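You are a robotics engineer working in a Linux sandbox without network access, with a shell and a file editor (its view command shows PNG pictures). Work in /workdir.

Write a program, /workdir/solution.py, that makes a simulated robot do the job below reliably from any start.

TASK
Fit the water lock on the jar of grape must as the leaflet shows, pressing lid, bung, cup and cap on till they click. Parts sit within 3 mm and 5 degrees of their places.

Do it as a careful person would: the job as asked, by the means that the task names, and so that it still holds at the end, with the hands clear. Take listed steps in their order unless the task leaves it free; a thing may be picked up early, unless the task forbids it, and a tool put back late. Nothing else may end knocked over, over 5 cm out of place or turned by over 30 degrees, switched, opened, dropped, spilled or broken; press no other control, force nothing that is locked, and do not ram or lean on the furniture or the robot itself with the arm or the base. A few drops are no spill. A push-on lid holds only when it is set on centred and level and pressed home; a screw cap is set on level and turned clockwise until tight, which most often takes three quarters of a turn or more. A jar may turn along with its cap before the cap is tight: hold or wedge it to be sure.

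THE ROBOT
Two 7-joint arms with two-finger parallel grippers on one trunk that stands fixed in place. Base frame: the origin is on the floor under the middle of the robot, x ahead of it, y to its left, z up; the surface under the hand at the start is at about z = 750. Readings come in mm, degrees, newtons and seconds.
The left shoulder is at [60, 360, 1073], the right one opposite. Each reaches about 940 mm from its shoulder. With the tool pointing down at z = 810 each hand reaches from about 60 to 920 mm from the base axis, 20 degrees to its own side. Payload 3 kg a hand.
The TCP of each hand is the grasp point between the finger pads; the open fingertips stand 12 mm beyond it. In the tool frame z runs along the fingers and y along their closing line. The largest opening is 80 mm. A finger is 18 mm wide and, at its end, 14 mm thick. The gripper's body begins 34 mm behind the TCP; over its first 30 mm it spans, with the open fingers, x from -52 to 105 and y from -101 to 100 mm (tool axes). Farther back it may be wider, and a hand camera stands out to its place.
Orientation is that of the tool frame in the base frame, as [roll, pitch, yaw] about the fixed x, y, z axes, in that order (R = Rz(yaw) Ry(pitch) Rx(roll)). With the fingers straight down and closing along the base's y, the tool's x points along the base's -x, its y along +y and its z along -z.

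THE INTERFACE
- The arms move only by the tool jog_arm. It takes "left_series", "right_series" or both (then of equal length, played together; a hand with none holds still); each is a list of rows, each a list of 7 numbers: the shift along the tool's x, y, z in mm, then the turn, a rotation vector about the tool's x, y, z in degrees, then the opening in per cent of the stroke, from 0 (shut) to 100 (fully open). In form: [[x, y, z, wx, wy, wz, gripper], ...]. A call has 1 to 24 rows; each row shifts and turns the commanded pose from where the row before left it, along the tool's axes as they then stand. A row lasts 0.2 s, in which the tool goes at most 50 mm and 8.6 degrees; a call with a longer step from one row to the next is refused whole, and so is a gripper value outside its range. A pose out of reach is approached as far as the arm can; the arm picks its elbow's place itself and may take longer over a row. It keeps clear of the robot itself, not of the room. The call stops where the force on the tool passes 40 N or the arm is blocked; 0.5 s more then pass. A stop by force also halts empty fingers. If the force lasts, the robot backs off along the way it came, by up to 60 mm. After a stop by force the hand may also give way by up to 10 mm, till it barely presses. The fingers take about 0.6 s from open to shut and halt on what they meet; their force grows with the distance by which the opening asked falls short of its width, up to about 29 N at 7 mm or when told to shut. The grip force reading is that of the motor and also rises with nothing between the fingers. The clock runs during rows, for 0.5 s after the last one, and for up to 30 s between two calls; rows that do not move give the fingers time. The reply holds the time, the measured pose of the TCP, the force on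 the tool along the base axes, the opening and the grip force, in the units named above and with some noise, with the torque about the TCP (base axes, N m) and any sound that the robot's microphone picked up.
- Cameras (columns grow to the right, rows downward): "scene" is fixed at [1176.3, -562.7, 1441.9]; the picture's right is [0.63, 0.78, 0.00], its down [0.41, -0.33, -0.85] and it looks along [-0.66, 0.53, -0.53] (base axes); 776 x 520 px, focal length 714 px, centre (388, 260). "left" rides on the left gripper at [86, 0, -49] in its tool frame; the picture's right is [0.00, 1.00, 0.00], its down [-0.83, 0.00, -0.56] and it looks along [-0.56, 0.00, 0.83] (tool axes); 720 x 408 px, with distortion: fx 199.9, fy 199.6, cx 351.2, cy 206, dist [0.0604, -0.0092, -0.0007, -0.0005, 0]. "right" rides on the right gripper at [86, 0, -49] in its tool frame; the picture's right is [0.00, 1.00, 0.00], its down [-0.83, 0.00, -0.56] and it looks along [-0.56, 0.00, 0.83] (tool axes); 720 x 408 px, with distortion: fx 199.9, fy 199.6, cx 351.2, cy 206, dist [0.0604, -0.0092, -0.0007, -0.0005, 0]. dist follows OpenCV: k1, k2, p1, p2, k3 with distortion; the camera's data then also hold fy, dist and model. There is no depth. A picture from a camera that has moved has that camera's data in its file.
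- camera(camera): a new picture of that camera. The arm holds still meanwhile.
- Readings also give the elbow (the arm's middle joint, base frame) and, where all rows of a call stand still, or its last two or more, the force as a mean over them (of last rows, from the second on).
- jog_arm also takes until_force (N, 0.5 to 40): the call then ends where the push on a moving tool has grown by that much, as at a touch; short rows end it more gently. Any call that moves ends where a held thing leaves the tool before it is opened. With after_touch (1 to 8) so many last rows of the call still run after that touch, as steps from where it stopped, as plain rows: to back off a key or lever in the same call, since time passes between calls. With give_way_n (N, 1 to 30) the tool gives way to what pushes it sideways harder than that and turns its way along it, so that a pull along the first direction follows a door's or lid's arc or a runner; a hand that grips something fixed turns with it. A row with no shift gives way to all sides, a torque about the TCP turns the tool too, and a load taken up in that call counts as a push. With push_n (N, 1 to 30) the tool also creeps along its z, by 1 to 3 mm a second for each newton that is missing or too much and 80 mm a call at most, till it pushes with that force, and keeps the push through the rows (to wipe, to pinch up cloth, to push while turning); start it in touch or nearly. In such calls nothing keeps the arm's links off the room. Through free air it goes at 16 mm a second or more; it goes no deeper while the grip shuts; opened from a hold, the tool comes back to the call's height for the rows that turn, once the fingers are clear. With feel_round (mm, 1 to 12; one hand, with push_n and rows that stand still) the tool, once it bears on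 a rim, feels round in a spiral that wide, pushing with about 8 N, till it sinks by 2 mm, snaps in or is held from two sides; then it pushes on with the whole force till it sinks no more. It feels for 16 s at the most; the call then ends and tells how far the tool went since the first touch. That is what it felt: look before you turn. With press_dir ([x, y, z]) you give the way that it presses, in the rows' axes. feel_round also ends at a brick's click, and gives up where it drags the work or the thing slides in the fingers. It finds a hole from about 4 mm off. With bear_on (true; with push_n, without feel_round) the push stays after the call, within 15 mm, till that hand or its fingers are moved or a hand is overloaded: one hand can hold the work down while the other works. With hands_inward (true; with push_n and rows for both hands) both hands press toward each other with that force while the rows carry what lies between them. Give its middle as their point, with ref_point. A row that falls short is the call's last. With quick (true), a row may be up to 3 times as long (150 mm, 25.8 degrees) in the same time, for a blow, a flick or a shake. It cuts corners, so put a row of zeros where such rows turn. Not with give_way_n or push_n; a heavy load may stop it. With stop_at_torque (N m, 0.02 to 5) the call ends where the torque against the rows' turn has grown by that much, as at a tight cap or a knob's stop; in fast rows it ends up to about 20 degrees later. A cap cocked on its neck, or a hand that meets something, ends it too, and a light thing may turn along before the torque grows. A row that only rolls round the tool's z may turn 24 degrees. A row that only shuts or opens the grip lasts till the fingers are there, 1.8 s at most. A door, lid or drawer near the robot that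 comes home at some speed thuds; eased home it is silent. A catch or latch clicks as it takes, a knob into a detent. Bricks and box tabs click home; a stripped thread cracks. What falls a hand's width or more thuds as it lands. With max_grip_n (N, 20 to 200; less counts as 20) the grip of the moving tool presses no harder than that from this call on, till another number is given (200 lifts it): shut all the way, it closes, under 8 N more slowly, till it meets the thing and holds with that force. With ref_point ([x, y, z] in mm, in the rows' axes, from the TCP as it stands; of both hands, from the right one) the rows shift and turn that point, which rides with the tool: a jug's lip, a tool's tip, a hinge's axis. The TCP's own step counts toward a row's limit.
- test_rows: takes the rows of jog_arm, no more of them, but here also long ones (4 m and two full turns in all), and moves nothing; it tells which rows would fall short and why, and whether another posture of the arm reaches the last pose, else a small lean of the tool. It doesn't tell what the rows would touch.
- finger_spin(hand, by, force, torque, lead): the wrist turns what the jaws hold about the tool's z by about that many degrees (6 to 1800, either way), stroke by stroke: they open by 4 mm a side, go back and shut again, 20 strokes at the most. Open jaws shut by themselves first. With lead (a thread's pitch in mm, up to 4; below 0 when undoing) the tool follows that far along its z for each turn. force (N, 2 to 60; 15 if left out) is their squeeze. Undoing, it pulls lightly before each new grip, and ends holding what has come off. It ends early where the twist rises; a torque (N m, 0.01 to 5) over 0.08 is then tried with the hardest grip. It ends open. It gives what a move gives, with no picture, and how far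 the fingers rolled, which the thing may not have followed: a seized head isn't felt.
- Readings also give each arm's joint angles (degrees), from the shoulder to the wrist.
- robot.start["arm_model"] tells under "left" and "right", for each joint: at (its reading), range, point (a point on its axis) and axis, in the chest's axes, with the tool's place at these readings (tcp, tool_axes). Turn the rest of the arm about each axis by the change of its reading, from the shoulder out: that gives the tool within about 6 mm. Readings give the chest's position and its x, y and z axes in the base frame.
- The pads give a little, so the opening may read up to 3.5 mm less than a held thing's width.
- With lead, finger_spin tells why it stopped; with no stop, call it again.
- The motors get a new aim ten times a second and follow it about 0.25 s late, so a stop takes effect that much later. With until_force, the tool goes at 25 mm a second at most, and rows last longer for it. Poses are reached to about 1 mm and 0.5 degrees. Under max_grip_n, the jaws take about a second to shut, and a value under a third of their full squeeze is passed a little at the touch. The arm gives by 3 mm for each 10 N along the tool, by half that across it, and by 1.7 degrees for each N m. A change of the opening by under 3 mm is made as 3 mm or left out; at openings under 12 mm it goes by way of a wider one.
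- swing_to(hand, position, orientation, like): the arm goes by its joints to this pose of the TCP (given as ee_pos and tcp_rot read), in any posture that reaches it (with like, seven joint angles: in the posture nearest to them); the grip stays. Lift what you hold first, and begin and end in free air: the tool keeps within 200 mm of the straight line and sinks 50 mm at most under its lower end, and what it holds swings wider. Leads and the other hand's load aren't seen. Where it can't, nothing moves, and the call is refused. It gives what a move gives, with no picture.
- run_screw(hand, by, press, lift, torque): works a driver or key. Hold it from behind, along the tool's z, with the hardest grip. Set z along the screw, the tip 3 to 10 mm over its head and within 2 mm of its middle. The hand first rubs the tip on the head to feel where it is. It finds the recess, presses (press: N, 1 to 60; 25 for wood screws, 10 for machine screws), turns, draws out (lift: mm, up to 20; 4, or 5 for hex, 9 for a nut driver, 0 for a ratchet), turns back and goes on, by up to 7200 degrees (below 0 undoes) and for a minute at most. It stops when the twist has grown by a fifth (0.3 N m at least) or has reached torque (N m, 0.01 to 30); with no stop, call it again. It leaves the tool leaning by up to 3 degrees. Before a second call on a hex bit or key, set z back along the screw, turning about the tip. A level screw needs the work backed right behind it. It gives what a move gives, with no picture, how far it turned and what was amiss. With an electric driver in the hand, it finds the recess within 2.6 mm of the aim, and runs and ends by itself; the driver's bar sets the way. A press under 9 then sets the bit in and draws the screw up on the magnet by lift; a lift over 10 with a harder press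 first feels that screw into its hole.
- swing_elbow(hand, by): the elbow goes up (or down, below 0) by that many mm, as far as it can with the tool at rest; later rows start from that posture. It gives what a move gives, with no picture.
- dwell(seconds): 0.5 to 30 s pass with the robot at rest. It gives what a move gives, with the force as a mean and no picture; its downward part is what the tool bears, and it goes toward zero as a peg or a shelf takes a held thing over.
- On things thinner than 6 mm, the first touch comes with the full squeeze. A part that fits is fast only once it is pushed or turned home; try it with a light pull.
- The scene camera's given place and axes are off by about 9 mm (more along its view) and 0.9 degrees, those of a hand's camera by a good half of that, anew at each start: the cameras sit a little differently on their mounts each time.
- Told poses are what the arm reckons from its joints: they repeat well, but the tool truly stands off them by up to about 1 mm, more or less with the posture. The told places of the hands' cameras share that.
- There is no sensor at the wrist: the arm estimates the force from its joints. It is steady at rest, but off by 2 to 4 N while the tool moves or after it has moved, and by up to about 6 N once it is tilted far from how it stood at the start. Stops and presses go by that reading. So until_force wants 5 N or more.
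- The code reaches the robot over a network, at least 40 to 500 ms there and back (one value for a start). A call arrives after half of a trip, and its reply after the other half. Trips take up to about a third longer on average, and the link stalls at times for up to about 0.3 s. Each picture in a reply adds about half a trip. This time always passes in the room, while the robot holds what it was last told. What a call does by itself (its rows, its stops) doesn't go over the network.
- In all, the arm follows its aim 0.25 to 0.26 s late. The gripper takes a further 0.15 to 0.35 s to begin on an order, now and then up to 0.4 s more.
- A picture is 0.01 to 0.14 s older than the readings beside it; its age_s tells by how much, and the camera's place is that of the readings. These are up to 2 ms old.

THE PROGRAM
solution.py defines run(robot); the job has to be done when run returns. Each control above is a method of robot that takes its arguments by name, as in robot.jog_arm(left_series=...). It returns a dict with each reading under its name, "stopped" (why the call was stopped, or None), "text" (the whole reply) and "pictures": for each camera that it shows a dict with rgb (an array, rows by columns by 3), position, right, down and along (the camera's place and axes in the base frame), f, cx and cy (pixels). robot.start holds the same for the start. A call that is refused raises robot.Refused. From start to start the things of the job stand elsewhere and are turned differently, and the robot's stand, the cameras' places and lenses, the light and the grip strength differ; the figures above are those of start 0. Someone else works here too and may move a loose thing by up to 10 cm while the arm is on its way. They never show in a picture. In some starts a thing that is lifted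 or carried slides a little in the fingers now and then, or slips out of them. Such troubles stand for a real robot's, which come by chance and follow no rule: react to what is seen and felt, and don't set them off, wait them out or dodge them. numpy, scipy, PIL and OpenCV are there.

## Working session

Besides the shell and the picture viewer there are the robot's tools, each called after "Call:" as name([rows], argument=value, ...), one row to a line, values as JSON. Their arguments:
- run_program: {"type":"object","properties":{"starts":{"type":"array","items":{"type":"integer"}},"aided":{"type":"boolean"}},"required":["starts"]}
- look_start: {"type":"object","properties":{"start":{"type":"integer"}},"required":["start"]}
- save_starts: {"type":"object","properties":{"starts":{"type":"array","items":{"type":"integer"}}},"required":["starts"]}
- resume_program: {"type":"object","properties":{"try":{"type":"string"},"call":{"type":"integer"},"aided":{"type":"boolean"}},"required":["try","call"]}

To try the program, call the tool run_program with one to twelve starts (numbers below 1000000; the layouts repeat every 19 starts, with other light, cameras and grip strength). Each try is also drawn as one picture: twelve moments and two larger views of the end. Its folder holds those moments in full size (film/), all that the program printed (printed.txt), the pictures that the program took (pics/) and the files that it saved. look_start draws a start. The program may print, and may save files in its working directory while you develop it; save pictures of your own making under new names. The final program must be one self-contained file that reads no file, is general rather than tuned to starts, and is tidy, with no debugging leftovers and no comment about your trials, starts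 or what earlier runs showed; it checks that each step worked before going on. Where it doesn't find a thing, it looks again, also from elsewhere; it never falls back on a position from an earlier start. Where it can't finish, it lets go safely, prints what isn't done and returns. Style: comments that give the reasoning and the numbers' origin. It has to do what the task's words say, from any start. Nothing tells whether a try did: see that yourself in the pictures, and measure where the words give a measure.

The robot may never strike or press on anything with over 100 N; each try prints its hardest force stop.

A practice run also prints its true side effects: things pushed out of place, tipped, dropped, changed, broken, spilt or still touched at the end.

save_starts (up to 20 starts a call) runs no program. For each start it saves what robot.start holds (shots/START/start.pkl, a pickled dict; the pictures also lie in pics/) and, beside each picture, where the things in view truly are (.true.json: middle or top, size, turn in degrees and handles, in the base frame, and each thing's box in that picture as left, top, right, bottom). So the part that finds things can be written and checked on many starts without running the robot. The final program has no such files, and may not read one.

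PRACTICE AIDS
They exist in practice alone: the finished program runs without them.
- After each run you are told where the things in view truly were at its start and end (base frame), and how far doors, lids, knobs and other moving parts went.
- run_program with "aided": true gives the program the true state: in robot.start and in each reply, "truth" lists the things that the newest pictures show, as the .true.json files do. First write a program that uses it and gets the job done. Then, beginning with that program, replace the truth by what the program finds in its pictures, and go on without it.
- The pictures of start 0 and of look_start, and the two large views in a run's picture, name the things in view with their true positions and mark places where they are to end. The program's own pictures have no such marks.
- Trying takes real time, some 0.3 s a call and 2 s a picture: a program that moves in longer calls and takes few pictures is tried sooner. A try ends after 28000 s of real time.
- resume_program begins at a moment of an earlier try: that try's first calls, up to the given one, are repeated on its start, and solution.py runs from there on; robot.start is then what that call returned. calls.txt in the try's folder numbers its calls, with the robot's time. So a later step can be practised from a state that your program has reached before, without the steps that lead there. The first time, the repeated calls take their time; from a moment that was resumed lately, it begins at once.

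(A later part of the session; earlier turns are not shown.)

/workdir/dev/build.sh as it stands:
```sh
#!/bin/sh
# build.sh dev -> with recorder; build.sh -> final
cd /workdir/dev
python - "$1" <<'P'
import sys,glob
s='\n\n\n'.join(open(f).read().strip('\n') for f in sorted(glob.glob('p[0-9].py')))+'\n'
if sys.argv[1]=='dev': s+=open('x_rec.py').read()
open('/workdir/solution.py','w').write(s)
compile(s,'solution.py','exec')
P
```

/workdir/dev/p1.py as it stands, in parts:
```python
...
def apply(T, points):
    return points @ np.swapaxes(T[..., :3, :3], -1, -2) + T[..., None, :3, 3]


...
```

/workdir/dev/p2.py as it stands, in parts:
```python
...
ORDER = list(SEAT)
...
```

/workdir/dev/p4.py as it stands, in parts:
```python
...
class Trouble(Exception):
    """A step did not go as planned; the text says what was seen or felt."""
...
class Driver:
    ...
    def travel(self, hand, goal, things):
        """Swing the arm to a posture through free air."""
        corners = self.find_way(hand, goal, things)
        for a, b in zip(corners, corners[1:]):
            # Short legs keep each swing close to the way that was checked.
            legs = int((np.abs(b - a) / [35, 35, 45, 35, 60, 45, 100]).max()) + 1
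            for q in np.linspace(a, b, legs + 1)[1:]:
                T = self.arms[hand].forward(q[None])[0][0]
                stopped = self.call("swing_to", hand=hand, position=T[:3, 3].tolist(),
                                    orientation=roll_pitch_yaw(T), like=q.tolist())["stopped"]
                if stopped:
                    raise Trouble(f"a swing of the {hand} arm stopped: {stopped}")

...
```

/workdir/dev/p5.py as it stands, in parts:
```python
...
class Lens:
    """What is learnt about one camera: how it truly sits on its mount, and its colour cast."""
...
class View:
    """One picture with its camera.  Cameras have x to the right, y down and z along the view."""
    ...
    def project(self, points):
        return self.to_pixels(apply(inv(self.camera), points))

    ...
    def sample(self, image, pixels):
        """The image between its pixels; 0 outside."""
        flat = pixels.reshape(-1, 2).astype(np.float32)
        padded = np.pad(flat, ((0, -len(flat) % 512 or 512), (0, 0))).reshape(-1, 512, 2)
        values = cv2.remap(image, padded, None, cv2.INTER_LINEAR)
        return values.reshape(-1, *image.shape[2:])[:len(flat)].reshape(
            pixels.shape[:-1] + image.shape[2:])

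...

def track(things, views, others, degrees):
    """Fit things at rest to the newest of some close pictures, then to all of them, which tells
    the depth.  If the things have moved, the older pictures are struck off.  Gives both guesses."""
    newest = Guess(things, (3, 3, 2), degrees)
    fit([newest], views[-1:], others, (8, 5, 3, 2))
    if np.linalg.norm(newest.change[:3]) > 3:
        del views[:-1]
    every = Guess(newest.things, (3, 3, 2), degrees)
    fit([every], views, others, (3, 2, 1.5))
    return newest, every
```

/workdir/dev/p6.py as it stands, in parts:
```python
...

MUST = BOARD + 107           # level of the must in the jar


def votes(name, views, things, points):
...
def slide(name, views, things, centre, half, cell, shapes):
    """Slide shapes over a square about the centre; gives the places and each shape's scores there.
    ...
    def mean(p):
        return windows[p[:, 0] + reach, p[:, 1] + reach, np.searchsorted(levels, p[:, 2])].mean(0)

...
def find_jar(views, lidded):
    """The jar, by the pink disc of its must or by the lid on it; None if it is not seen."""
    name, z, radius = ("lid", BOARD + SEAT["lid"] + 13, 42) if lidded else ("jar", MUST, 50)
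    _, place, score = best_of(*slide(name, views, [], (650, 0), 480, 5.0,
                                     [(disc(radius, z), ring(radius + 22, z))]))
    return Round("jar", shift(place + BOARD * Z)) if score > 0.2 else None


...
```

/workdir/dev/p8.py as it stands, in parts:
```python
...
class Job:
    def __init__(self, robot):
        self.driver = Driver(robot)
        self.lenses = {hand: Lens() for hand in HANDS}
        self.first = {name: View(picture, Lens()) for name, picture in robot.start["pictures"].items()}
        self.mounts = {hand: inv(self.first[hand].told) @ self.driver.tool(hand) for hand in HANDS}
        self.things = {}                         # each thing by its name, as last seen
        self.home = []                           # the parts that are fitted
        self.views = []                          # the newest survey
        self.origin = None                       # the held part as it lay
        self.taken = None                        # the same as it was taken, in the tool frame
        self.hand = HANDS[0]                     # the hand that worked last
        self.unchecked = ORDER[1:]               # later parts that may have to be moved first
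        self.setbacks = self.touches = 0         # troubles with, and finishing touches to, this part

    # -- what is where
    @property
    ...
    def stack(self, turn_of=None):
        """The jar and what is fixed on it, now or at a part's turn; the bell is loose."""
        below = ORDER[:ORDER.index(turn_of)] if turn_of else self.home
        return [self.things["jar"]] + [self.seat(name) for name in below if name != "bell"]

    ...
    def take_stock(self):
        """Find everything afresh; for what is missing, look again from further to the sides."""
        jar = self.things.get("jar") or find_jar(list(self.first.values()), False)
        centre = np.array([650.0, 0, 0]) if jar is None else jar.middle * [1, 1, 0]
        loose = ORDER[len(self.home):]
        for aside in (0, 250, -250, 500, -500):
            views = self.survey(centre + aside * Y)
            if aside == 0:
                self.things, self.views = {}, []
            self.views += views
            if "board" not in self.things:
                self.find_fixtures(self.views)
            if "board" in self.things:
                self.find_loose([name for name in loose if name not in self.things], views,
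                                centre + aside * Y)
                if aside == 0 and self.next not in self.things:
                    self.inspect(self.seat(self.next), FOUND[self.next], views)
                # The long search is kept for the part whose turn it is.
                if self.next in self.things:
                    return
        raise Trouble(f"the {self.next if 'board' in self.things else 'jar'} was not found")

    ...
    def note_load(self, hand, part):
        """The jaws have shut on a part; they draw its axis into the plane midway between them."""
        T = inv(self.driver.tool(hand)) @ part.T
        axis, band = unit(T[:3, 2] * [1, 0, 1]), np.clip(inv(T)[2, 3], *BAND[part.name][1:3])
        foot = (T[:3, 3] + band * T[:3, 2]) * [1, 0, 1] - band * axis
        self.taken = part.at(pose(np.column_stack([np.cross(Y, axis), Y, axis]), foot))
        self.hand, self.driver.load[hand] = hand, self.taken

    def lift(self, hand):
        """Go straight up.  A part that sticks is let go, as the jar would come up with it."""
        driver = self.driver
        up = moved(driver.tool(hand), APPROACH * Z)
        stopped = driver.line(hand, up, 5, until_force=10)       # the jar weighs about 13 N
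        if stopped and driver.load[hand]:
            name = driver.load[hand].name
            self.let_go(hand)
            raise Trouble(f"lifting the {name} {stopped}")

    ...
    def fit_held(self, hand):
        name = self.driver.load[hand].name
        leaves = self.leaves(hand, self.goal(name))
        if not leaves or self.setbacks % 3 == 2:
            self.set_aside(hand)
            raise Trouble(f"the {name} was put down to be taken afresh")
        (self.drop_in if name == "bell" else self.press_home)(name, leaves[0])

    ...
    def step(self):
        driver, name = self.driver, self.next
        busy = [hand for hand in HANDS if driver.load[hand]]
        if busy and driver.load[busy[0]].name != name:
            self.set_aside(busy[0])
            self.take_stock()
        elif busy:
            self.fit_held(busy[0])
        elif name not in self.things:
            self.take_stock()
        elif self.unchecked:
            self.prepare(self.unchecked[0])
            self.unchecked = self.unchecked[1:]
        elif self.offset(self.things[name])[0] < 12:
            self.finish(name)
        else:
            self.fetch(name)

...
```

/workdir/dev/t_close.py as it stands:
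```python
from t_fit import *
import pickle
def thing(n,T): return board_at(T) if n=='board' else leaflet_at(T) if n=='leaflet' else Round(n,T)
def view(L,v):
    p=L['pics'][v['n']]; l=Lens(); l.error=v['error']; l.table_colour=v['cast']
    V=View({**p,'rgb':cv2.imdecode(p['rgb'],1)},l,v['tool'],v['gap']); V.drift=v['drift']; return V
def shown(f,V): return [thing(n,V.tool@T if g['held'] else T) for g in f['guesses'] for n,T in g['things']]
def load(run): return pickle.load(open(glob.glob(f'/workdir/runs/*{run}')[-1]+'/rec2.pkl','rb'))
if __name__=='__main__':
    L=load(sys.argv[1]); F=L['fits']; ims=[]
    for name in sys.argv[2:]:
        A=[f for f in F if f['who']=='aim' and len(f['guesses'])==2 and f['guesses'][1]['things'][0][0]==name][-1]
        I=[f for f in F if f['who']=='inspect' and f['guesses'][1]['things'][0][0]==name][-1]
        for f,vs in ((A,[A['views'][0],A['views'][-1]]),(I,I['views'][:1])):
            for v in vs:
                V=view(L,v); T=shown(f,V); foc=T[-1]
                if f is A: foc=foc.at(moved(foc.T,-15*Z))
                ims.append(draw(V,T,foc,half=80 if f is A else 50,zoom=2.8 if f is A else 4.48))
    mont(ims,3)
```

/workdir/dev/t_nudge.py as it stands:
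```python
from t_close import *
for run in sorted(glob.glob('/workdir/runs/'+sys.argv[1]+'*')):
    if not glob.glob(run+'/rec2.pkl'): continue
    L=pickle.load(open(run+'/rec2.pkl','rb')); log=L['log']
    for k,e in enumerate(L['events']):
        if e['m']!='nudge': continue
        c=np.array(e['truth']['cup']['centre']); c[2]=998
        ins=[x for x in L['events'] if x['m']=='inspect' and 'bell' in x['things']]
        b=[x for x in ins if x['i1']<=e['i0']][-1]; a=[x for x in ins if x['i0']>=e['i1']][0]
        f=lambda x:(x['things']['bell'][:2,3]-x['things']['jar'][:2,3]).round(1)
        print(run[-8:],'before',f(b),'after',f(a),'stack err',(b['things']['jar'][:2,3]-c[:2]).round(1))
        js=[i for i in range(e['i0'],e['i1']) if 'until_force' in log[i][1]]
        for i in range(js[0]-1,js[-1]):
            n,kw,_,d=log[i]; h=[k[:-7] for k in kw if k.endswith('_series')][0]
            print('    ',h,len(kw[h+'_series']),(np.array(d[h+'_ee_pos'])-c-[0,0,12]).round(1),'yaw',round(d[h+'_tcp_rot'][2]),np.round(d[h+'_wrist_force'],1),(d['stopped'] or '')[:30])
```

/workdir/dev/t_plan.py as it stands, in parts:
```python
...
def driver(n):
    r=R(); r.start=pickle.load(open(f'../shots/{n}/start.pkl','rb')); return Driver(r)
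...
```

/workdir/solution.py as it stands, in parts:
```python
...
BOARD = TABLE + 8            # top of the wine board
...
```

Call:
run_program(starts=[120,121,122,123], aided=true)

```text
start 120: the program ran to its end; ended at 921 s after 655 calls; force stops 0; side effects: none; picture: runs/023_start120/film.png
truly, at the start (base frame, mm): water lock bell middle [715.0, -70.0, 778.0], turned 81.0 degrees; collared lid middle [731.0, -187.0, 771.0], turned 135.0 degrees; rubber bung middle [621.0, -217.0, 771.0], turned 39.0 degrees; water lock cup middle [478.0, 187.0, 779.0], turned -144.0 degrees; vented cap middle [726.0, 13.0, 764.0], turned -166.0 degrees; water lock leaflet middle [338.0, -358.0, 883.0], turned 92.0 degrees; jar of grape must middle [570.0, -25.0, 840.0], turned 90.0 degrees; wine board middle [590.0, -25.0, 768.0], turned 90.0 degrees
truly, at the end (base frame, mm): water lock bell middle [571.0, -25.0, 980.0], turned -24.0 degrees; collared lid middle [570.0, -25.0, 929.0], turned 165.0 degrees; rubber bung middle [570.0, -25.0, 943.0], turned 8.0 degrees; water lock cup middle [570.0, -25.0, 970.0], turned 79.0 degrees; vented cap middle [570.0, -25.0, 1007.0], turned 74.0 degrees; water lock leaflet middle [338.0, -358.0, 883.0], turned 92.0 degrees
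Moving the cup to a better place.
Trouble: a swing of the left arm stopped: stopped (left hand): the held thing left the tool; the commanded pose is now the measured one.
Moving the cup to a better place.
Trouble: the cup is not where it was seen.
Moving the cup to a better place.
Trouble: the lid was put down to be taken afresh.
skip lid 0
The lid is fitted.
skip bung 0
The bung is fitted.
Trouble: a swing of the right arm stopped: stopped (right hand): the held thing left the tool; the commanded pose is now the measured one.
skip cup 0
The cup is fitted.
offset [2.9 0.5 0. ]
The bell is fitted.
skip cap 0
The cap is fitted.
The water lock is fitted.

start 121: the program ran to its end; ended at 724 s after 476 calls; force stops 0; side effects: none; picture: runs/023_start121/film.png
truly, at the start (base frame, mm): water lock bell middle [510.0, 167.0, 761.0], turned -88.0 degrees; collared lid middle [707.0, 107.0, 772.0], turned -152.0 degrees; rubber bung middle [559.0, 9.0, 771.0], turned -43.0 degrees; water lock cup middle [779.0, -117.0, 779.0], turned -22.0 degrees; vented cap middle [624.0, -133.0, 765.0], turned 157.0 degrees; jar of grape must middle [680.0, -25.0, 840.0], turned -90.0 degrees; wine board middle [660.0, -25.0, 768.0], turned -90.0 degrees; water lock leaflet middle [911.0, 249.0, 883.0], turned -89.0 degrees
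truly, at the end (base frame, mm): water lock bell middle [682.0, -25.0, 979.0], turned 166.0 degrees; collared lid middle [681.0, -25.0, 928.0], turned 134.0 degrees; rubber bung middle [681.0, -25.0, 941.0], turned 46.0 degrees; water lock cup middle [681.0, -25.0, 969.0], turned -92.0 degrees; vented cap middle [681.0, -25.0, 1006.0], turned -161.0 degrees
Moving the cup to a better place.
skip lid 0
The lid is fitted.
skip bung 0
The bung is fitted.
skip cup 0
The cup is fitted.
offset [ 2.1 -1.4  0. ]
Trouble: the bell met something on its way into the cup.
The bell is fitted.
skip cap 0
The cap is fitted.
The water lock is fitted.

start 122: the program ran to its end; ended at 439 s after 353 calls; force stops 0; side effects: none; picture: runs/023_start122/film.png
truly, at the start (base frame, mm): water lock bell middle [715.0, -200.0, 778.0], turned 178.0 degrees; collared lid middle [563.0, -284.0, 772.0], turned -81.0 degrees; rubber bung middle [635.0, 38.0, 771.0], turned 103.0 degrees; water lock cup middle [517.0, 87.0, 779.0], turned -77.0 degrees; vented cap middle [679.0, -29.0, 765.0], turned -111.0 degrees; jar of grape must middle [570.0, -75.0, 840.0], turned 90.0 degrees; water lock leaflet middle [319.0, -369.0, 883.0], turned 92.0 degrees; wine board middle [590.0, -75.0, 768.0], turned 90.0 degrees
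truly, at the end (base frame, mm): water lock bell middle [570.0, -76.0, 980.0], turned -107.0 degrees; collared lid middle [571.0, -75.0, 929.0], turned -156.0 degrees; rubber bung middle [571.0, -75.0, 943.0], turned -149.0 degrees; water lock cup middle [571.0, -75.0, 970.0], turned 47.0 degrees; vented cap middle [571.0, -75.0, 1007.0], turned -36.0 degrees; water lock leaflet middle [319.0, -369.0, 883.0], turned 92.0 degrees
skip lid 0
The lid is fitted.
skip bung 0
The bung is fitted.
skip cup 1
The cup is fitted.
offset [2.9 0.5 0. ]
The bell is fitted.
skip cap 1
The cap is fitted.
The water lock is fitted.

start 123: the program ran to its end; ended at 471 s after 389 calls; force stops 0; side effects: none; picture: runs/023_start123/film.png
truly, at the start (base frame, mm): water lock bell middle [533.0, 112.0, 778.0], turned 51.0 degrees; collared lid middle [678.0, 160.0, 772.0], turned -85.0 degrees; rubber bung middle [609.0, -167.0, 771.0], turned -22.0 degrees; water lock cup middle [759.0, -168.0, 779.0], turned -175.0 degrees; vented cap middle [523.0, -122.0, 763.0], turned -142.0 degrees; jar of grape must middle [680.0, -25.0, 840.0], turned -90.0 degrees; wine board middle [660.0, -25.0, 768.0], turned -90.0 degrees; water lock leaflet middle [934.0, 276.0, 883.0], turned -93.0 degrees
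truly, at the end (base frame, mm): water lock bell middle [681.0, -25.0, 979.0], turned 8.0 degrees; collared lid middle [681.0, -25.0, 928.0], turned -141.0 degrees; rubber bung middle [681.0, -25.0, 941.0], turned 45.0 degrees; water lock cup middle [681.0, -25.0, 969.0], turned -52.0 degrees; vented cap middle [681.0, -25.0, 1006.0], turned 24.0 degrees
skip lid 1
The lid is fitted.
Trouble: the bung is not where it was seen.
skip bung 0
The bung is fitted.
skip cup 0
The cup is fitted.
offset [ 2.9 -0.2  0. ]
The bell is fitted.
skip cap 1
The cap is fitted.
The water lock is fitted.
```

```bash
cd /workdir/dev; python t_run.py 023 | cut -c1-700; python t_nudge.py 023 | cut -c1-200
```

```text
023_start120 layout 6 OK [1.0, 2.0, 1.0, 1.4, 1.0] take_stock 
   cup l c0.5 l-130 held[-0.  -0.2 -2.6]t1 put_down !!a swing of the left arm stopped: stopped (left hand): the held thing left the tool; the commanded pose is now the measured one back_off take_stock 
   cup l c0.4 l-140 !!the cup is not where it was seen back_off take_stock 
   cup l c0.4 l-140 held[ 1.8  0.1 -2.8]t-0 put_down take_stock 
   lid r c0.6 l10 put_down back_off take_stock 
   lid r c0.6 l10 t[0 -1 5]  aim(stack[-0.1  0.6])  SLID[6.1 0.5]  SLID[0.1 1.7] insp[-0.5 -0.2  2.5]t0 press_from_above snap insp[-0.7 -0.2  2.4]t0 
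   bung r c0.2 l0 t[1 0 1]  aim(stack[-0.6  0.4]) insp[0.  0.1 1. ]t1 press_from_above snap insp[ 0.   0.3 -0.2]t1 
   cup r c1.2 l40  !!a swing of the right arm stopped: stopped (right hand): the held thing left the tool; the commanded pose is now the measured one back_off take_stock 
   cup l c2.7 l70 t[1 -1 1]  aim(stack[2.3 2.6]) held[ 1.3  0.9 -3. ]t-1 SLID[0.7 3. ] insp[-1.6 -1.   1.6]t2 press_from_above snap insp[-0.6 -0.5  0.8]t1 
   bell r c0.9 l20 aim(stack[-0.9  0.4]) insp[ 3.   1.1 -0.3]t0 true[3. 1.] nudge insp[ 0.7  0.4 -1. ]t0 true[1. 0.] 
   cap l c3.3 l-10 t[1 0 1]  aim(stack[0.2 1.7]) insp[0.4 0.1 2.1]t1 press_from_above snap insp[0.2 0.1 0.9]t2
023_start121 layout 7 OK [0.0, 0.0, 0.0, 1.0, 0.0] take_stock 
   cup r c0.5 l-130 put_down take_stock 
   lid l c0.1 l0 t[1 1 3]  aim(stack[-0.9 -0.5])  SLID[5.  0.3] insp[-0.1 -0.5  1.3]t1 press_from_above snap insp[-0.1 -0.7  0.3]t1 
   bung r c0.2 l0 t[0 1 12]F16[-1 2 1]  aim(stack[ 1.1 -0.4]) held[-2.6 -0.7 -0.2]t0 held[-2.6 -0.2 -0.8]t0 insp[ 0.3 -0.2  0.7]t0 press_from_above snap insp[ 0.1 -0.  -0.6]t1 
   cup r c1.3 l40 t[-1 0 23]F16[-1 0 1]  aim(stack[ 1.2 -0.9])  SLID[3.7 3. ] insp[-0.2  1.7  1.5]t1 press_from_above snap insp[-0.1  2.   0.1]t2 
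   bell r c1.7 l50 held[-0.1 -0.8 -1.8]t4  !!the bell met something on its way into the cup aim(stack[ 2.  -1.5]) held[-1.2 -0.3  0.1]t3 SLID[3.6 3.9] held[-1.2 -0.4  0.1]t-3 held[-1.2 -0.5  0.4]t-3 back_off aim(stack[ 2.1 -1.4]) held[-1.3  0.3  0.7]t-3 held[-1.2  0.3  1. ]t-3 held[-1.4 -0.3  0.4]t-3 insp[ 0.4 -0.3 -1.1]t0 true[0. 0.] 
   cap r c0.1 l0 t[-1 1 1]  aim(stack[ 1.  -0.4])  SLID[2.8 0. ] insp[0.3 0.3 0.3]t1 press_from_above snap insp[ 0.2  0.2 -0.6]t1
023_start122 layout 8 OK [1.7, 2.4, 1.7, 1.0, 1.7] take_stock 
   lid r c0.1 l0 t[0 0 3]  aim(stack[-0.8  0.8]) insp[-0.1 -0.2  1.7]t1 press_from_above snap insp[-0.1 -0.3  1.8]t1 
   bung l c0.2 l0 t[1 -1 11]F16[2 -1 1]  aim(stack[1.2 1.6]) insp[-0.2 -0.1  1.4]t1 press_from_above snap insp[-0.6  0.   0.4]t2 
   cup l c3.9 l60 t[0 0 24]F16[0 0 0] snap aim(stack[2.9 1.5]) held[ 0.   1.5 -2.8]t-1 insp[-0.6 -0.7  0.9]t1 
   bell r c0.5 l0 aim(stack[-0.9  0.1]) insp[ 2.4  2.4 -1.1]t0 true[3. 2.] nudge insp[-0.1  0.  -1.7]t0 true[ 0. -1.] 
   cap l c1.8 l20 t[0 0 9]F16[0 0 1] snap aim(stack[1.  2.3]) held[ 0.6  1.  -2.5]t0 held[ 1.1  1.7 -3.2]t0 held[ 0.9  1.7 -2.6]t0 insp[0.  0.2 0.7]t1
023_start123 layout 9 OK [0.0, 0.0, 0.0, 0.0, 0.0] take_stock 
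   lid l c0.1 l0 t[0 0 10]F16[-1 1 1] snap aim(stack[ 0.7 -0.4]) insp[-0.2  0.1  0.2]t1 
   bung r c0.2 l0 !!the bung is not where it was seen back_off take_stock 
   bung r c0.2 l0 t[0 1 14]F16[-3 0 2]  aim(stack[1.  0.6])  SLID[2.7 2. ] insp[0.9 0.3 0.8]t1 press_from_above snap insp[ 0.4  0.1 -0.2]t1 
   cup r c1.0 l40 t[0 0 25]F16[0 -2 1]  aim(stack[0.9 0. ]) insp[-0.3  0.3  2. ]t1 press_from_above snap insp[-0.1  0.6  0.7]t1 
   bell r c0.3 l0 aim(stack[0.  1.5]) insp[ 3.4  0.2 -0.8]t0 true[3. 0.] nudge insp[ 0.5  0.4 -0.8]t0 true[0. 1.] 
   cap l c0.2 l10 t[0 0 9]F16[-1 0 0] snap aim(stack[-0.7  0.4]) insp[ 0.3 -0.1  0.7]t2
start120 before [3.  1.1] after [0.7 0.4] stack err [-0.7  0.6]
     right 1 [-14.8  22.9  20.4] yaw -140 [-0.4 -0.9  1.4] 
     right 12 [-14.4  21.8   2.4] yaw -140 [-0.8 -0.3  2.2] stopped in row 12 (right hand)
     right 1 [-14.4  21.8   2.3] yaw -140 [-0.8 -0.4  3.9] 
     right 5 [-17.1  21.    2.2] yaw -140 [0.  0.6 4.9] 
start122 before [2.4 2.4] after [-0.1  0. ] stack err [-0.8  0.1]
     right 1 [-15.4  22.9  19.5] yaw -140 [ 0.3 -0.1  2.4] 
     right 12 [-15.7  23.1   2.1] yaw -140 [ 2.  -0.2  2.1] stopped in row 12 (right hand)
     right 1 [-15.7  23.1   2.1] yaw -140 [ 1.9 -0.2  3.5] 
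     right 6 [-17.6  21.2   2. ] yaw -140 [3.2 1.3 7. ] 
start123 before [3.4 0.2] after [0.5 0.4] stack err [0.1 1.1]
     right 1 [-13.6  21.9  18.3] yaw -140 [ 0.3 -1.1  0.2] 
     right 12 [-13.5  21.7   0.4] yaw -140 [-0.5 -0.2  0.6] stopped in row 12 (right hand)
     right 1 [-13.6  21.7   0.4] yaw -140 [-0.5 -0.1  2. ] 
     right 6 [-16.   21.6   0.4] yaw -140 [ 0.1 -1.4  5.8] 
```

```bash
cd /workdir/dev; cat > t_z.py <<'E'
from t_close import *
for run in sorted(glob.glob('/workdir/runs/01[6-9]*')+glob.glob('/workdir/runs/02*')):
    if not glob.glob(run+'/rec2.pkl'): continue
    L=pickle.load(open(run+'/rec2.pkl','rb')); tr=L['events'][-1]['truth']
    print(run[-12:],[int(tr[n]['centre'][2]) for n in ORDER],[tr[n]['tilt'] for n in ORDER],end=' | ' )
    print()
E
python t_z.py | awk '{print}' | cut -c1-100; python - <<'E'
import sys; sys.path.insert(0,'/workdir/dev')
from t_close import *
for run in ('023_start120','023_start122','023_start121'):
    L=pickle.load(open('/workdir/runs/'+run+'/rec2.pkl','rb')); log=L['log']
    for e in [e for e in L['events'] if e['m']=='press_from_above'][:2]:
        print(run,e['args'])
        for i in range(e['i0'],e['i1']):
            n,kw,_,d=log[i]
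            if 'until_force' in kw or 'push_n' in kw:
                h=[k[:-7] for k in kw if k.endswith('_series')][0]
                print('   ',kw.get('push_n'),d[h+'_ee_pos'],d[h+'_wrist_force'],[l for l in d['text'].splitlines() if l.startswith('heard')])
E
```

```text
/016_start69 [928, 941, 969, 979, 1006] [0, 0, 0, 0, 0] | 
/016_start70 [928, 941, 969, 978, 1006] [0, 0, 0, 0, 0] | 
/016_start71 [928, 941, 969, 978, 1006] [0, 0, 0, 0, 0] | 
/016_start72 [928, 941, 969, 979, 1006] [0, 0, 0, 0, 0] | 
/016_start73 [928, 941, 969, 1162, 764] [0, 0, 0, 59, 18] | 
/016_start74 [928, 763, 779, 778, 763] [0, 180, 89, 0, 14] | 
/016_start75 [928, 941, 969, 979, 1006] [0, 0, 0, 0, 0] | 
/016_start86 [928, 941, 969, 979, 1006] [0, 0, 0, 0, 0] | 
/017_start76 [928, 941, 969, 978, 1006] [0, 0, 0, 0, 0] | 
/017_start77 [928, 941, 969, 979, 1006] [0, 0, 0, 0, 0] | 
/017_start92 [928, 941, 969, 762, 764] [0, 0, 0, 90, 18] | 
/017_start93 [928, 941, 969, 978, 1006] [0, 0, 0, 0, 0] | 
018_start100 [928, 941, 969, 979, 1006] [0, 0, 0, 0, 0] | 
018_start101 [928, 941, 969, 978, 1006] [0, 0, 0, 0, 0] | 
018_start102 [928, 941, 969, 979, 1006] [0, 0, 0, 0, 0] | 
018_start103 [928, 941, 969, 978, 1006] [0, 0, 0, 0, 0] | 
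018_start105 [928, 941, 969, 979, 1006] [0, 0, 0, 0, 0] | 
018_start106 [928, 941, 969, 978, 1006] [0, 0, 0, 0, 0] | 
018_start107 [928, 941, 969, 978, 1006] [0, 0, 0, 0, 0] | 
018_start108 [928, 941, 969, 979, 1006] [0, 0, 0, 0, 0] | 
018_start109 [928, 941, 758, 778, 765] [0, 0, 90, 0, 0] | 
018_start110 [928, 941, 969, 978, 1006] [0, 0, 0, 0, 0] | 
018_start111 [928, 941, 969, 978, 1006] [0, 0, 0, 0, 0] | 
019_start104 [928, 941, 969, 979, 760] [0, 0, 0, 0, 180] | 
020_start114 [771, 771, 779, 778, 819] [9, 0, 90, 0, 20] | 
020_start127 [772, 765, 779, 778, 821] [0, 72, 90, 0, 0] | 
021_start114 [771, 771, 779, 778, 792] [9, 0, 91, 0, 178] | 
021_start127 [772, 763, 779, 778, 765] [0, 180, 90, 0, 180] | 
022_start115 [772, 1100, 779, 778, 757] [0, 90, 90, 0, 180] | 
022_start117 [928, 941, 969, 978, 1006] [0, 0, 0, 0, 0] | 
022_start119 [928, 941, 969, 979, 1006] [0, 0, 0, 0, 0] | 
023_start120 [929, 943, 970, 980, 1007] [0, 0, 0, 0, 0] | 
023_start121 [928, 941, 969, 979, 1006] [0, 0, 0, 0, 0] | 
023_start122 [929, 943, 970, 980, 1007] [0, 0, 0, 0, 0] | 
023_start123 [928, 941, 969, 979, 1006] [0, 0, 0, 0, 0] | 
023_start120 ['lid']
    None [569.5, -24.8, 956.0] [-1.9, -0.8, 0.8] ['heard: snap']
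    None [569.0, -25.0, 1010.9] [-1.1, 1.4, 0.8] []
023_start120 ['bung']
    None [569.1, -24.8, 969.4] [0.0, -0.3, 2.6] []
    16 [569.8, -24.4, 969.0] [-2.4, -1.1, 16.8] []
    24 [569.7, -24.7, 968.1] [-3.6, -3.8, 23.4] ['heard: snap']
    None [570.2, -24.6, 968.2] [0.6, 0.2, 3.6] []
023_start122 ['lid']
    None [568.7, -75.2, 955.8] [1.2, -0.3, 0.9] ['heard: snap']
    None [568.2, -75.4, 1010.6] [1.7, -0.4, -0.7] []
023_start122 ['bung']
    None [571.2, -73.2, 969.1] [0.2, -0.6, 0.9] []
    16 [571.6, -73.7, 968.9] [-3.4, 2.8, 16.0] []
    24 [571.7, -73.7, 968.0] [-5.9, 4.9, 24.5] ['heard: snap']
    None [572.1, -73.9, 968.0] [-0.3, -1.0, 0.5] []
023_start121 ['lid']
    None [678.5, -25.3, 955.9] [1.0, -0.2, 4.5] []
    16 [678.8, -25.7, 955.6] [-1.0, -0.1, 14.9] []
    24 [678.5, -26.0, 954.5] [-2.7, 1.0, 22.3] ['heard: snap']
    None [678.2, -25.1, 997.0] [-0.8, -1.6, 0.0] []
023_start121 ['bung']
    None [681.6, -25.6, 967.9] [-0.1, 0.9, 1.1] []
    16 [681.7, -25.3, 967.6] [-2.0, -0.6, 16.1] []
    24 [681.4, -25.2, 966.2] [-7.4, -3.2, 24.8] ['heard: snap']
    None [681.5, -25.2, 966.3] [-0.1, 0.6, 0.9] []
```

View /workdir/dev/leaf.png

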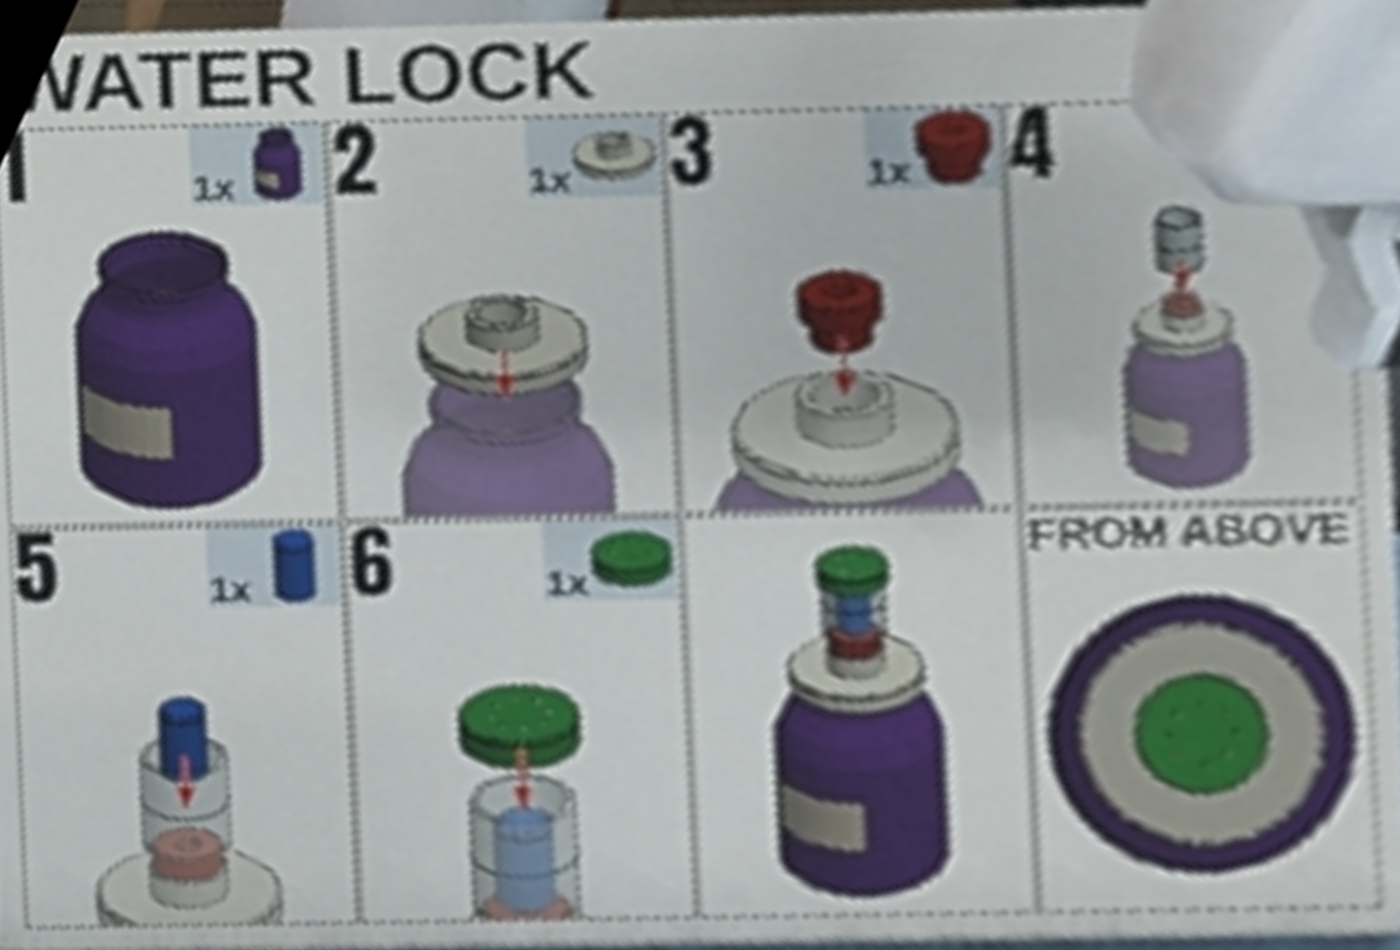

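```bash
cd /workdir/dev; cat t_close.py; cat > t_page.py <<'E'
from t_close import *
import cv2
tiles=[]
for run in sorted(glob.glob('/workdir/runs/018*')+glob.glob('/workdir/runs/023*')):
    if not glob.glob(run+'/rec2.pkl'): continue
    L=pickle.load(open(run+'/rec2.pkl','rb')); e=L['events'][0]
    if 'leaflet' not in e['things']: continue
    T=e['things']['leaflet']
    u,v=np.meshgrid(np.linspace(-210,210,300),np.linspace(1,0,212))
    P=apply(T,np.stack([-134*v,u,265*v],-1).reshape(-1,3))
    best=None
    pics=[{**p,'rgb':cv2.imdecode(p['rgb'],1)} for p in L['pics'][:40]]+[L['start']['pictures']['scene']]
    for p in pics:
        w=View(p,Lens()); px=w.project(P)
        ins=((px>0)&(px<w.size)).all(1).mean(); face=(w.eye-P.mean(0))@(T[:3,:3]@[265,0,134])>0
        area=cv2.contourArea(px[[0,299,-1,-300]].astype(np.float32))
        if ins>0.97 and face and (best is None or area>best[0]): best=(area,w.sample(w.rgb,px).reshape(212,300,3))
    if best: tiles.append(best[1].astype(np.uint8)[...,::-1])
tiles=tiles[:12]; tiles+=[0*tiles[0]]*(-len(tiles)%4)
cv2.imwrite('v.png',np.vstack([np.hstack(tiles[i:i+4]) for i in range(0,len(tiles),4)]))
E
python t_page.py
```

```text
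from t_fit import *
import pickle
def thing(n,T): return board_at(T) if n=='board' else leaflet_at(T) if n=='leaflet' else Round(n,T)
def view(L,v):
    p=L['pics'][v['n']]; l=Lens(); l.error=v['error']; l.table_colour=v['cast']
    V=View({**p,'rgb':cv2.imdecode(p['rgb'],1)},l,v['tool'],v['gap']); V.drift=v['drift']; return V
def shown(f,V): return [thing(n,V.tool@T if g['held'] else T) for g in f['guesses'] for n,T in g['things']]
def load(run): return pickle.load(open(glob.glob(f'/workdir/runs/*{run}')[-1]+'/rec2.pkl','rb'))
if __name__=='__main__':
    L=load(sys.argv[1]); F=L['fits']; ims=[]
    for name in sys.argv[2:]:
        A=[f for f in F if f['who']=='aim' and len(f['guesses'])==2 and f['guesses'][1]['things'][0][0]==name][-1]
        I=[f for f in F if f['who']=='inspect' and f['guesses'][1]['things'][0][0]==name][-1]
        for f,vs in ((A,[A['views'][0],A['views'][-1]]),(I,I['views'][:1])):
            for v in vs:
                V=view(L,v); T=shown(f,V); foc=T[-1]
                if f is A: foc=foc.at(moved(foc.T,-15*Z))
                ims.append(draw(V,T,foc,half=80 if f is A else 50,zoom=2.8 if f is A else 4.48))
    mont(ims,3)
```

View /workdir/dev/v.png

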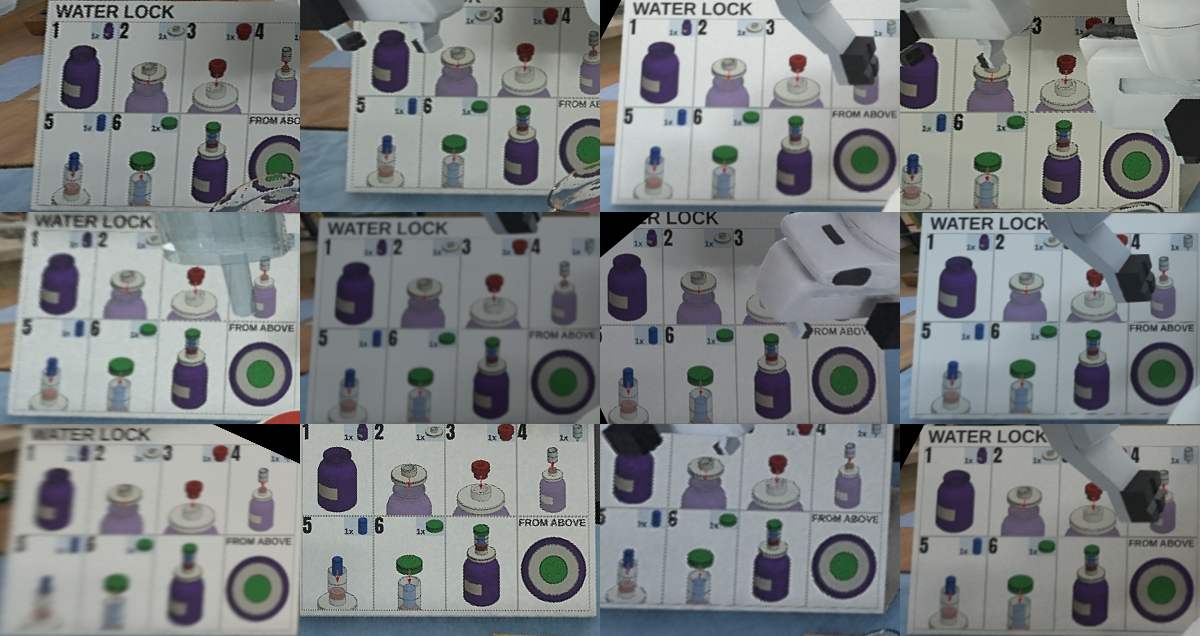

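```bash
cd /workdir/dev; python - <<'E'
def edit(p,*pairs):
    p='/workdir/dev/'+p; s=open(p).read()
    for a,b in pairs:
        assert s.count(a)==1,(p,a,s.count(a))
        s=s.replace(a,b)
    open(p,'w').write(s)
edit('p8.py',
('''        self.setbacks = self.touches = 0         # troubles with, and finishing touches to, this part
''','''        self.setbacks = self.touches = 0         # troubles with, and finishing touches to, this part
        self.attempts = 0                        # how often the present grasp was brought to the seat
'''),
('''        self.hand, self.driver.load[hand] = hand, self.taken
''','''        self.hand, self.driver.load[hand], self.attempts = hand, self.taken, 0
'''),
('''        if not leaves or self.setbacks % 3 == 2:
''','''        self.attempts += 1
        if not leaves or self.attempts > 2:
'''),
('''            self.unchecked = self.unchecked[1:]
''','''            self.unchecked, self.setbacks = self.unchecked[1:], 0
'''),
('''        centre = np.array([650.0, 0, 0]) if jar is None else jar.middle * [1, 1, 0]
''','''        centre = AHEAD if jar is None else jar.middle * [1, 1, 0]
'''),
('''            raise Trouble(f"lifting the {name} {stopped}")''','''            raise Trouble(f"the lift of the {name} {stopped}")'''))
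edit('p6.py',
('''MUST = BOARD + 107           # level of the must in the jar
''','''MUST = BOARD + 107           # level of the must in the jar
AHEAD = np.array([650.0, 0, 0])      # a search begins where both arms reach best
'''),
('''slide(name, views, [], (650, 0), 480, 5.0,''','''slide(name, views, [], AHEAD, 480, 5.0,'''))
edit('p4.py',
('''raise Trouble(f"a swing of the {hand} arm stopped: {stopped}")''','''raise Trouble(f"a swing {stopped}")'''))
edit('p5.py',('''floor)




def track''','''floor)


def track'''))
E
./build.sh; cd ..; awk 'length>104{print FILENAME": "FNR": "length}' solution.py | wc -l; awk 'length>104{print FNR": "length": "$0}' solution.py; python -m pyflakes solution.py 2>&1 | head; python -m pycodestyle --max-line-length=104 solution.py 2>&1 | head -5; python - <<'E'
import ast,re
s=open('/workdir/solution.py').read(); t=ast.parse(s)
names=set()
for n in ast.walk(t):
    if isinstance(n,(ast.FunctionDef,ast.ClassDef)): names.add(n.name)
    if isinstance(n,ast.Name) and isinstance(n.ctx,ast.Store): names.add(n.id)
    if isinstance(n,ast.Attribute) and isinstance(n.ctx,ast.Store): names.add(n.attr)
    if isinstance(n,ast.arg): names.add(n.arg)
for n in sorted(names):
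    if len(re.findall(r'\b'+n+r'\b',s))<2: print('once:',n)
for f in ast.walk(t):
    if isinstance(f,ast.FunctionDef):
        st={n.id for n in ast.walk(f) if isinstance(n,ast.Name) and isinstance(n.ctx,ast.Store)}|{a.arg for a in f.args.args}
        ld={n.id for n in ast.walk(f) if isinstance(n,ast.Name) and isinstance(n.ctx,ast.Load)}
        u=st-ld-{'_','self'}
        if u: print(f.name,u)
E
```

```text
21
73: 109:     return [*np.degrees([np.arctan2(-R[1, 2], R[1, 1]), np.arctan2(-R[2, 0], R[0, 0])]).tolist(), float(yaw)]
733: 106:                     pieces.append([(x, s * y, z) for x in (-9, 9) for y in (g, g + 14) for z in (12, -8)])
763: 106:             self.cache["colour"] = (*np.moveaxis(chroma_of(self.smooth) - chroma_of(cast), -1, 0), bright)
1021: 112:     outside = np.array([[14, y, TABLE] for y in across] + [page(u, y) for u in (0.04, 0.25, 0.5) for y in ends])
1097: 105:             rim, inside = apply(part.T, ring((bore + radius) / 2, h)), apply(part.T, disc(bore - 2.7, h))
1150: 105:     part = find_near(resting_ways(name, (0, 15, 35, 72, 90), grounds), views, stack, stack[0].middle, 44)
1176: 106:                                    (knocks, (2.5, 2.5, 4), (0.85 if first else 0.55) * FOUND[part.name])):
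1262: 108:     costs += 2 * want(np.min([clearance(apply(T, body[:, :3]), body[:, 3], things) for T in way], 0), 1, 12)
1314: 109:     cost = np.maximum(giving, going) + np.maximum(taking, coming) + want(room, 15, 40) + tools[:, 2, 3] / 200
1337: 105:     lying = [turn(Z, yaw) @ turn(Y, LYING[name][0]) for yaw in (180, 135, 225, 90, 270) if name in LYING]
1382: 105:         self.things["jar"] = Round("jar", shift([*guess.things[-1].middle[:2], guess.things[0].T[2, 3]]))
1513: 105:         ends = sorted((bell.axis, -bell.axis), key=lambda end: end[0]) if abs(bell.axis[2]) < 0.5 else []
1514: 111:         for end, hand in itertools.product(ends, sorted(HANDS, key=lambda hand: -SIDE[hand] * bell.middle[1])):
1543: 112:         bare = np.where(on_board, *(votes(ground, self.views, self.stack(), spots[:, None] + disc(size + 12, 0))
1594: 106:         # The part is put where this camera saw it, so that the camera's own error drops out when it aims.
1680: 109:         takes = [hold for hand in HANDS for hold in holds(self.driver, hand, part, grips, self.around(name))]
1695: 105:             self.relocate(name, [] if teeters(part, self.things["board"]) else self.direct_carries(part))
1753: 110:         return (np.isfinite(driver.follow(hand, driver.joints(hand)[None], way[:, None], self.around())[1][0])
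1754: 110:                 and driver.hand_room(hand, way, self.around(), driver.gap(hand), driver.load[hand]).min() > 6)
1851: 107:         stack, guess = Guess(self.stack(), (3, 3, 2), 0.15), Guess([part], 3, 0.5 if name == "bell" else 3)
1919: 112:             home = self.driver.clicks > 0 and aside < (8 if name == "lid" else 3) and abs(rise) < 3 and tilt < 5
python3.13: No module named pyflakes
python3.13: No module named pycodestyle
once: on_level
edges {'eye'}
```

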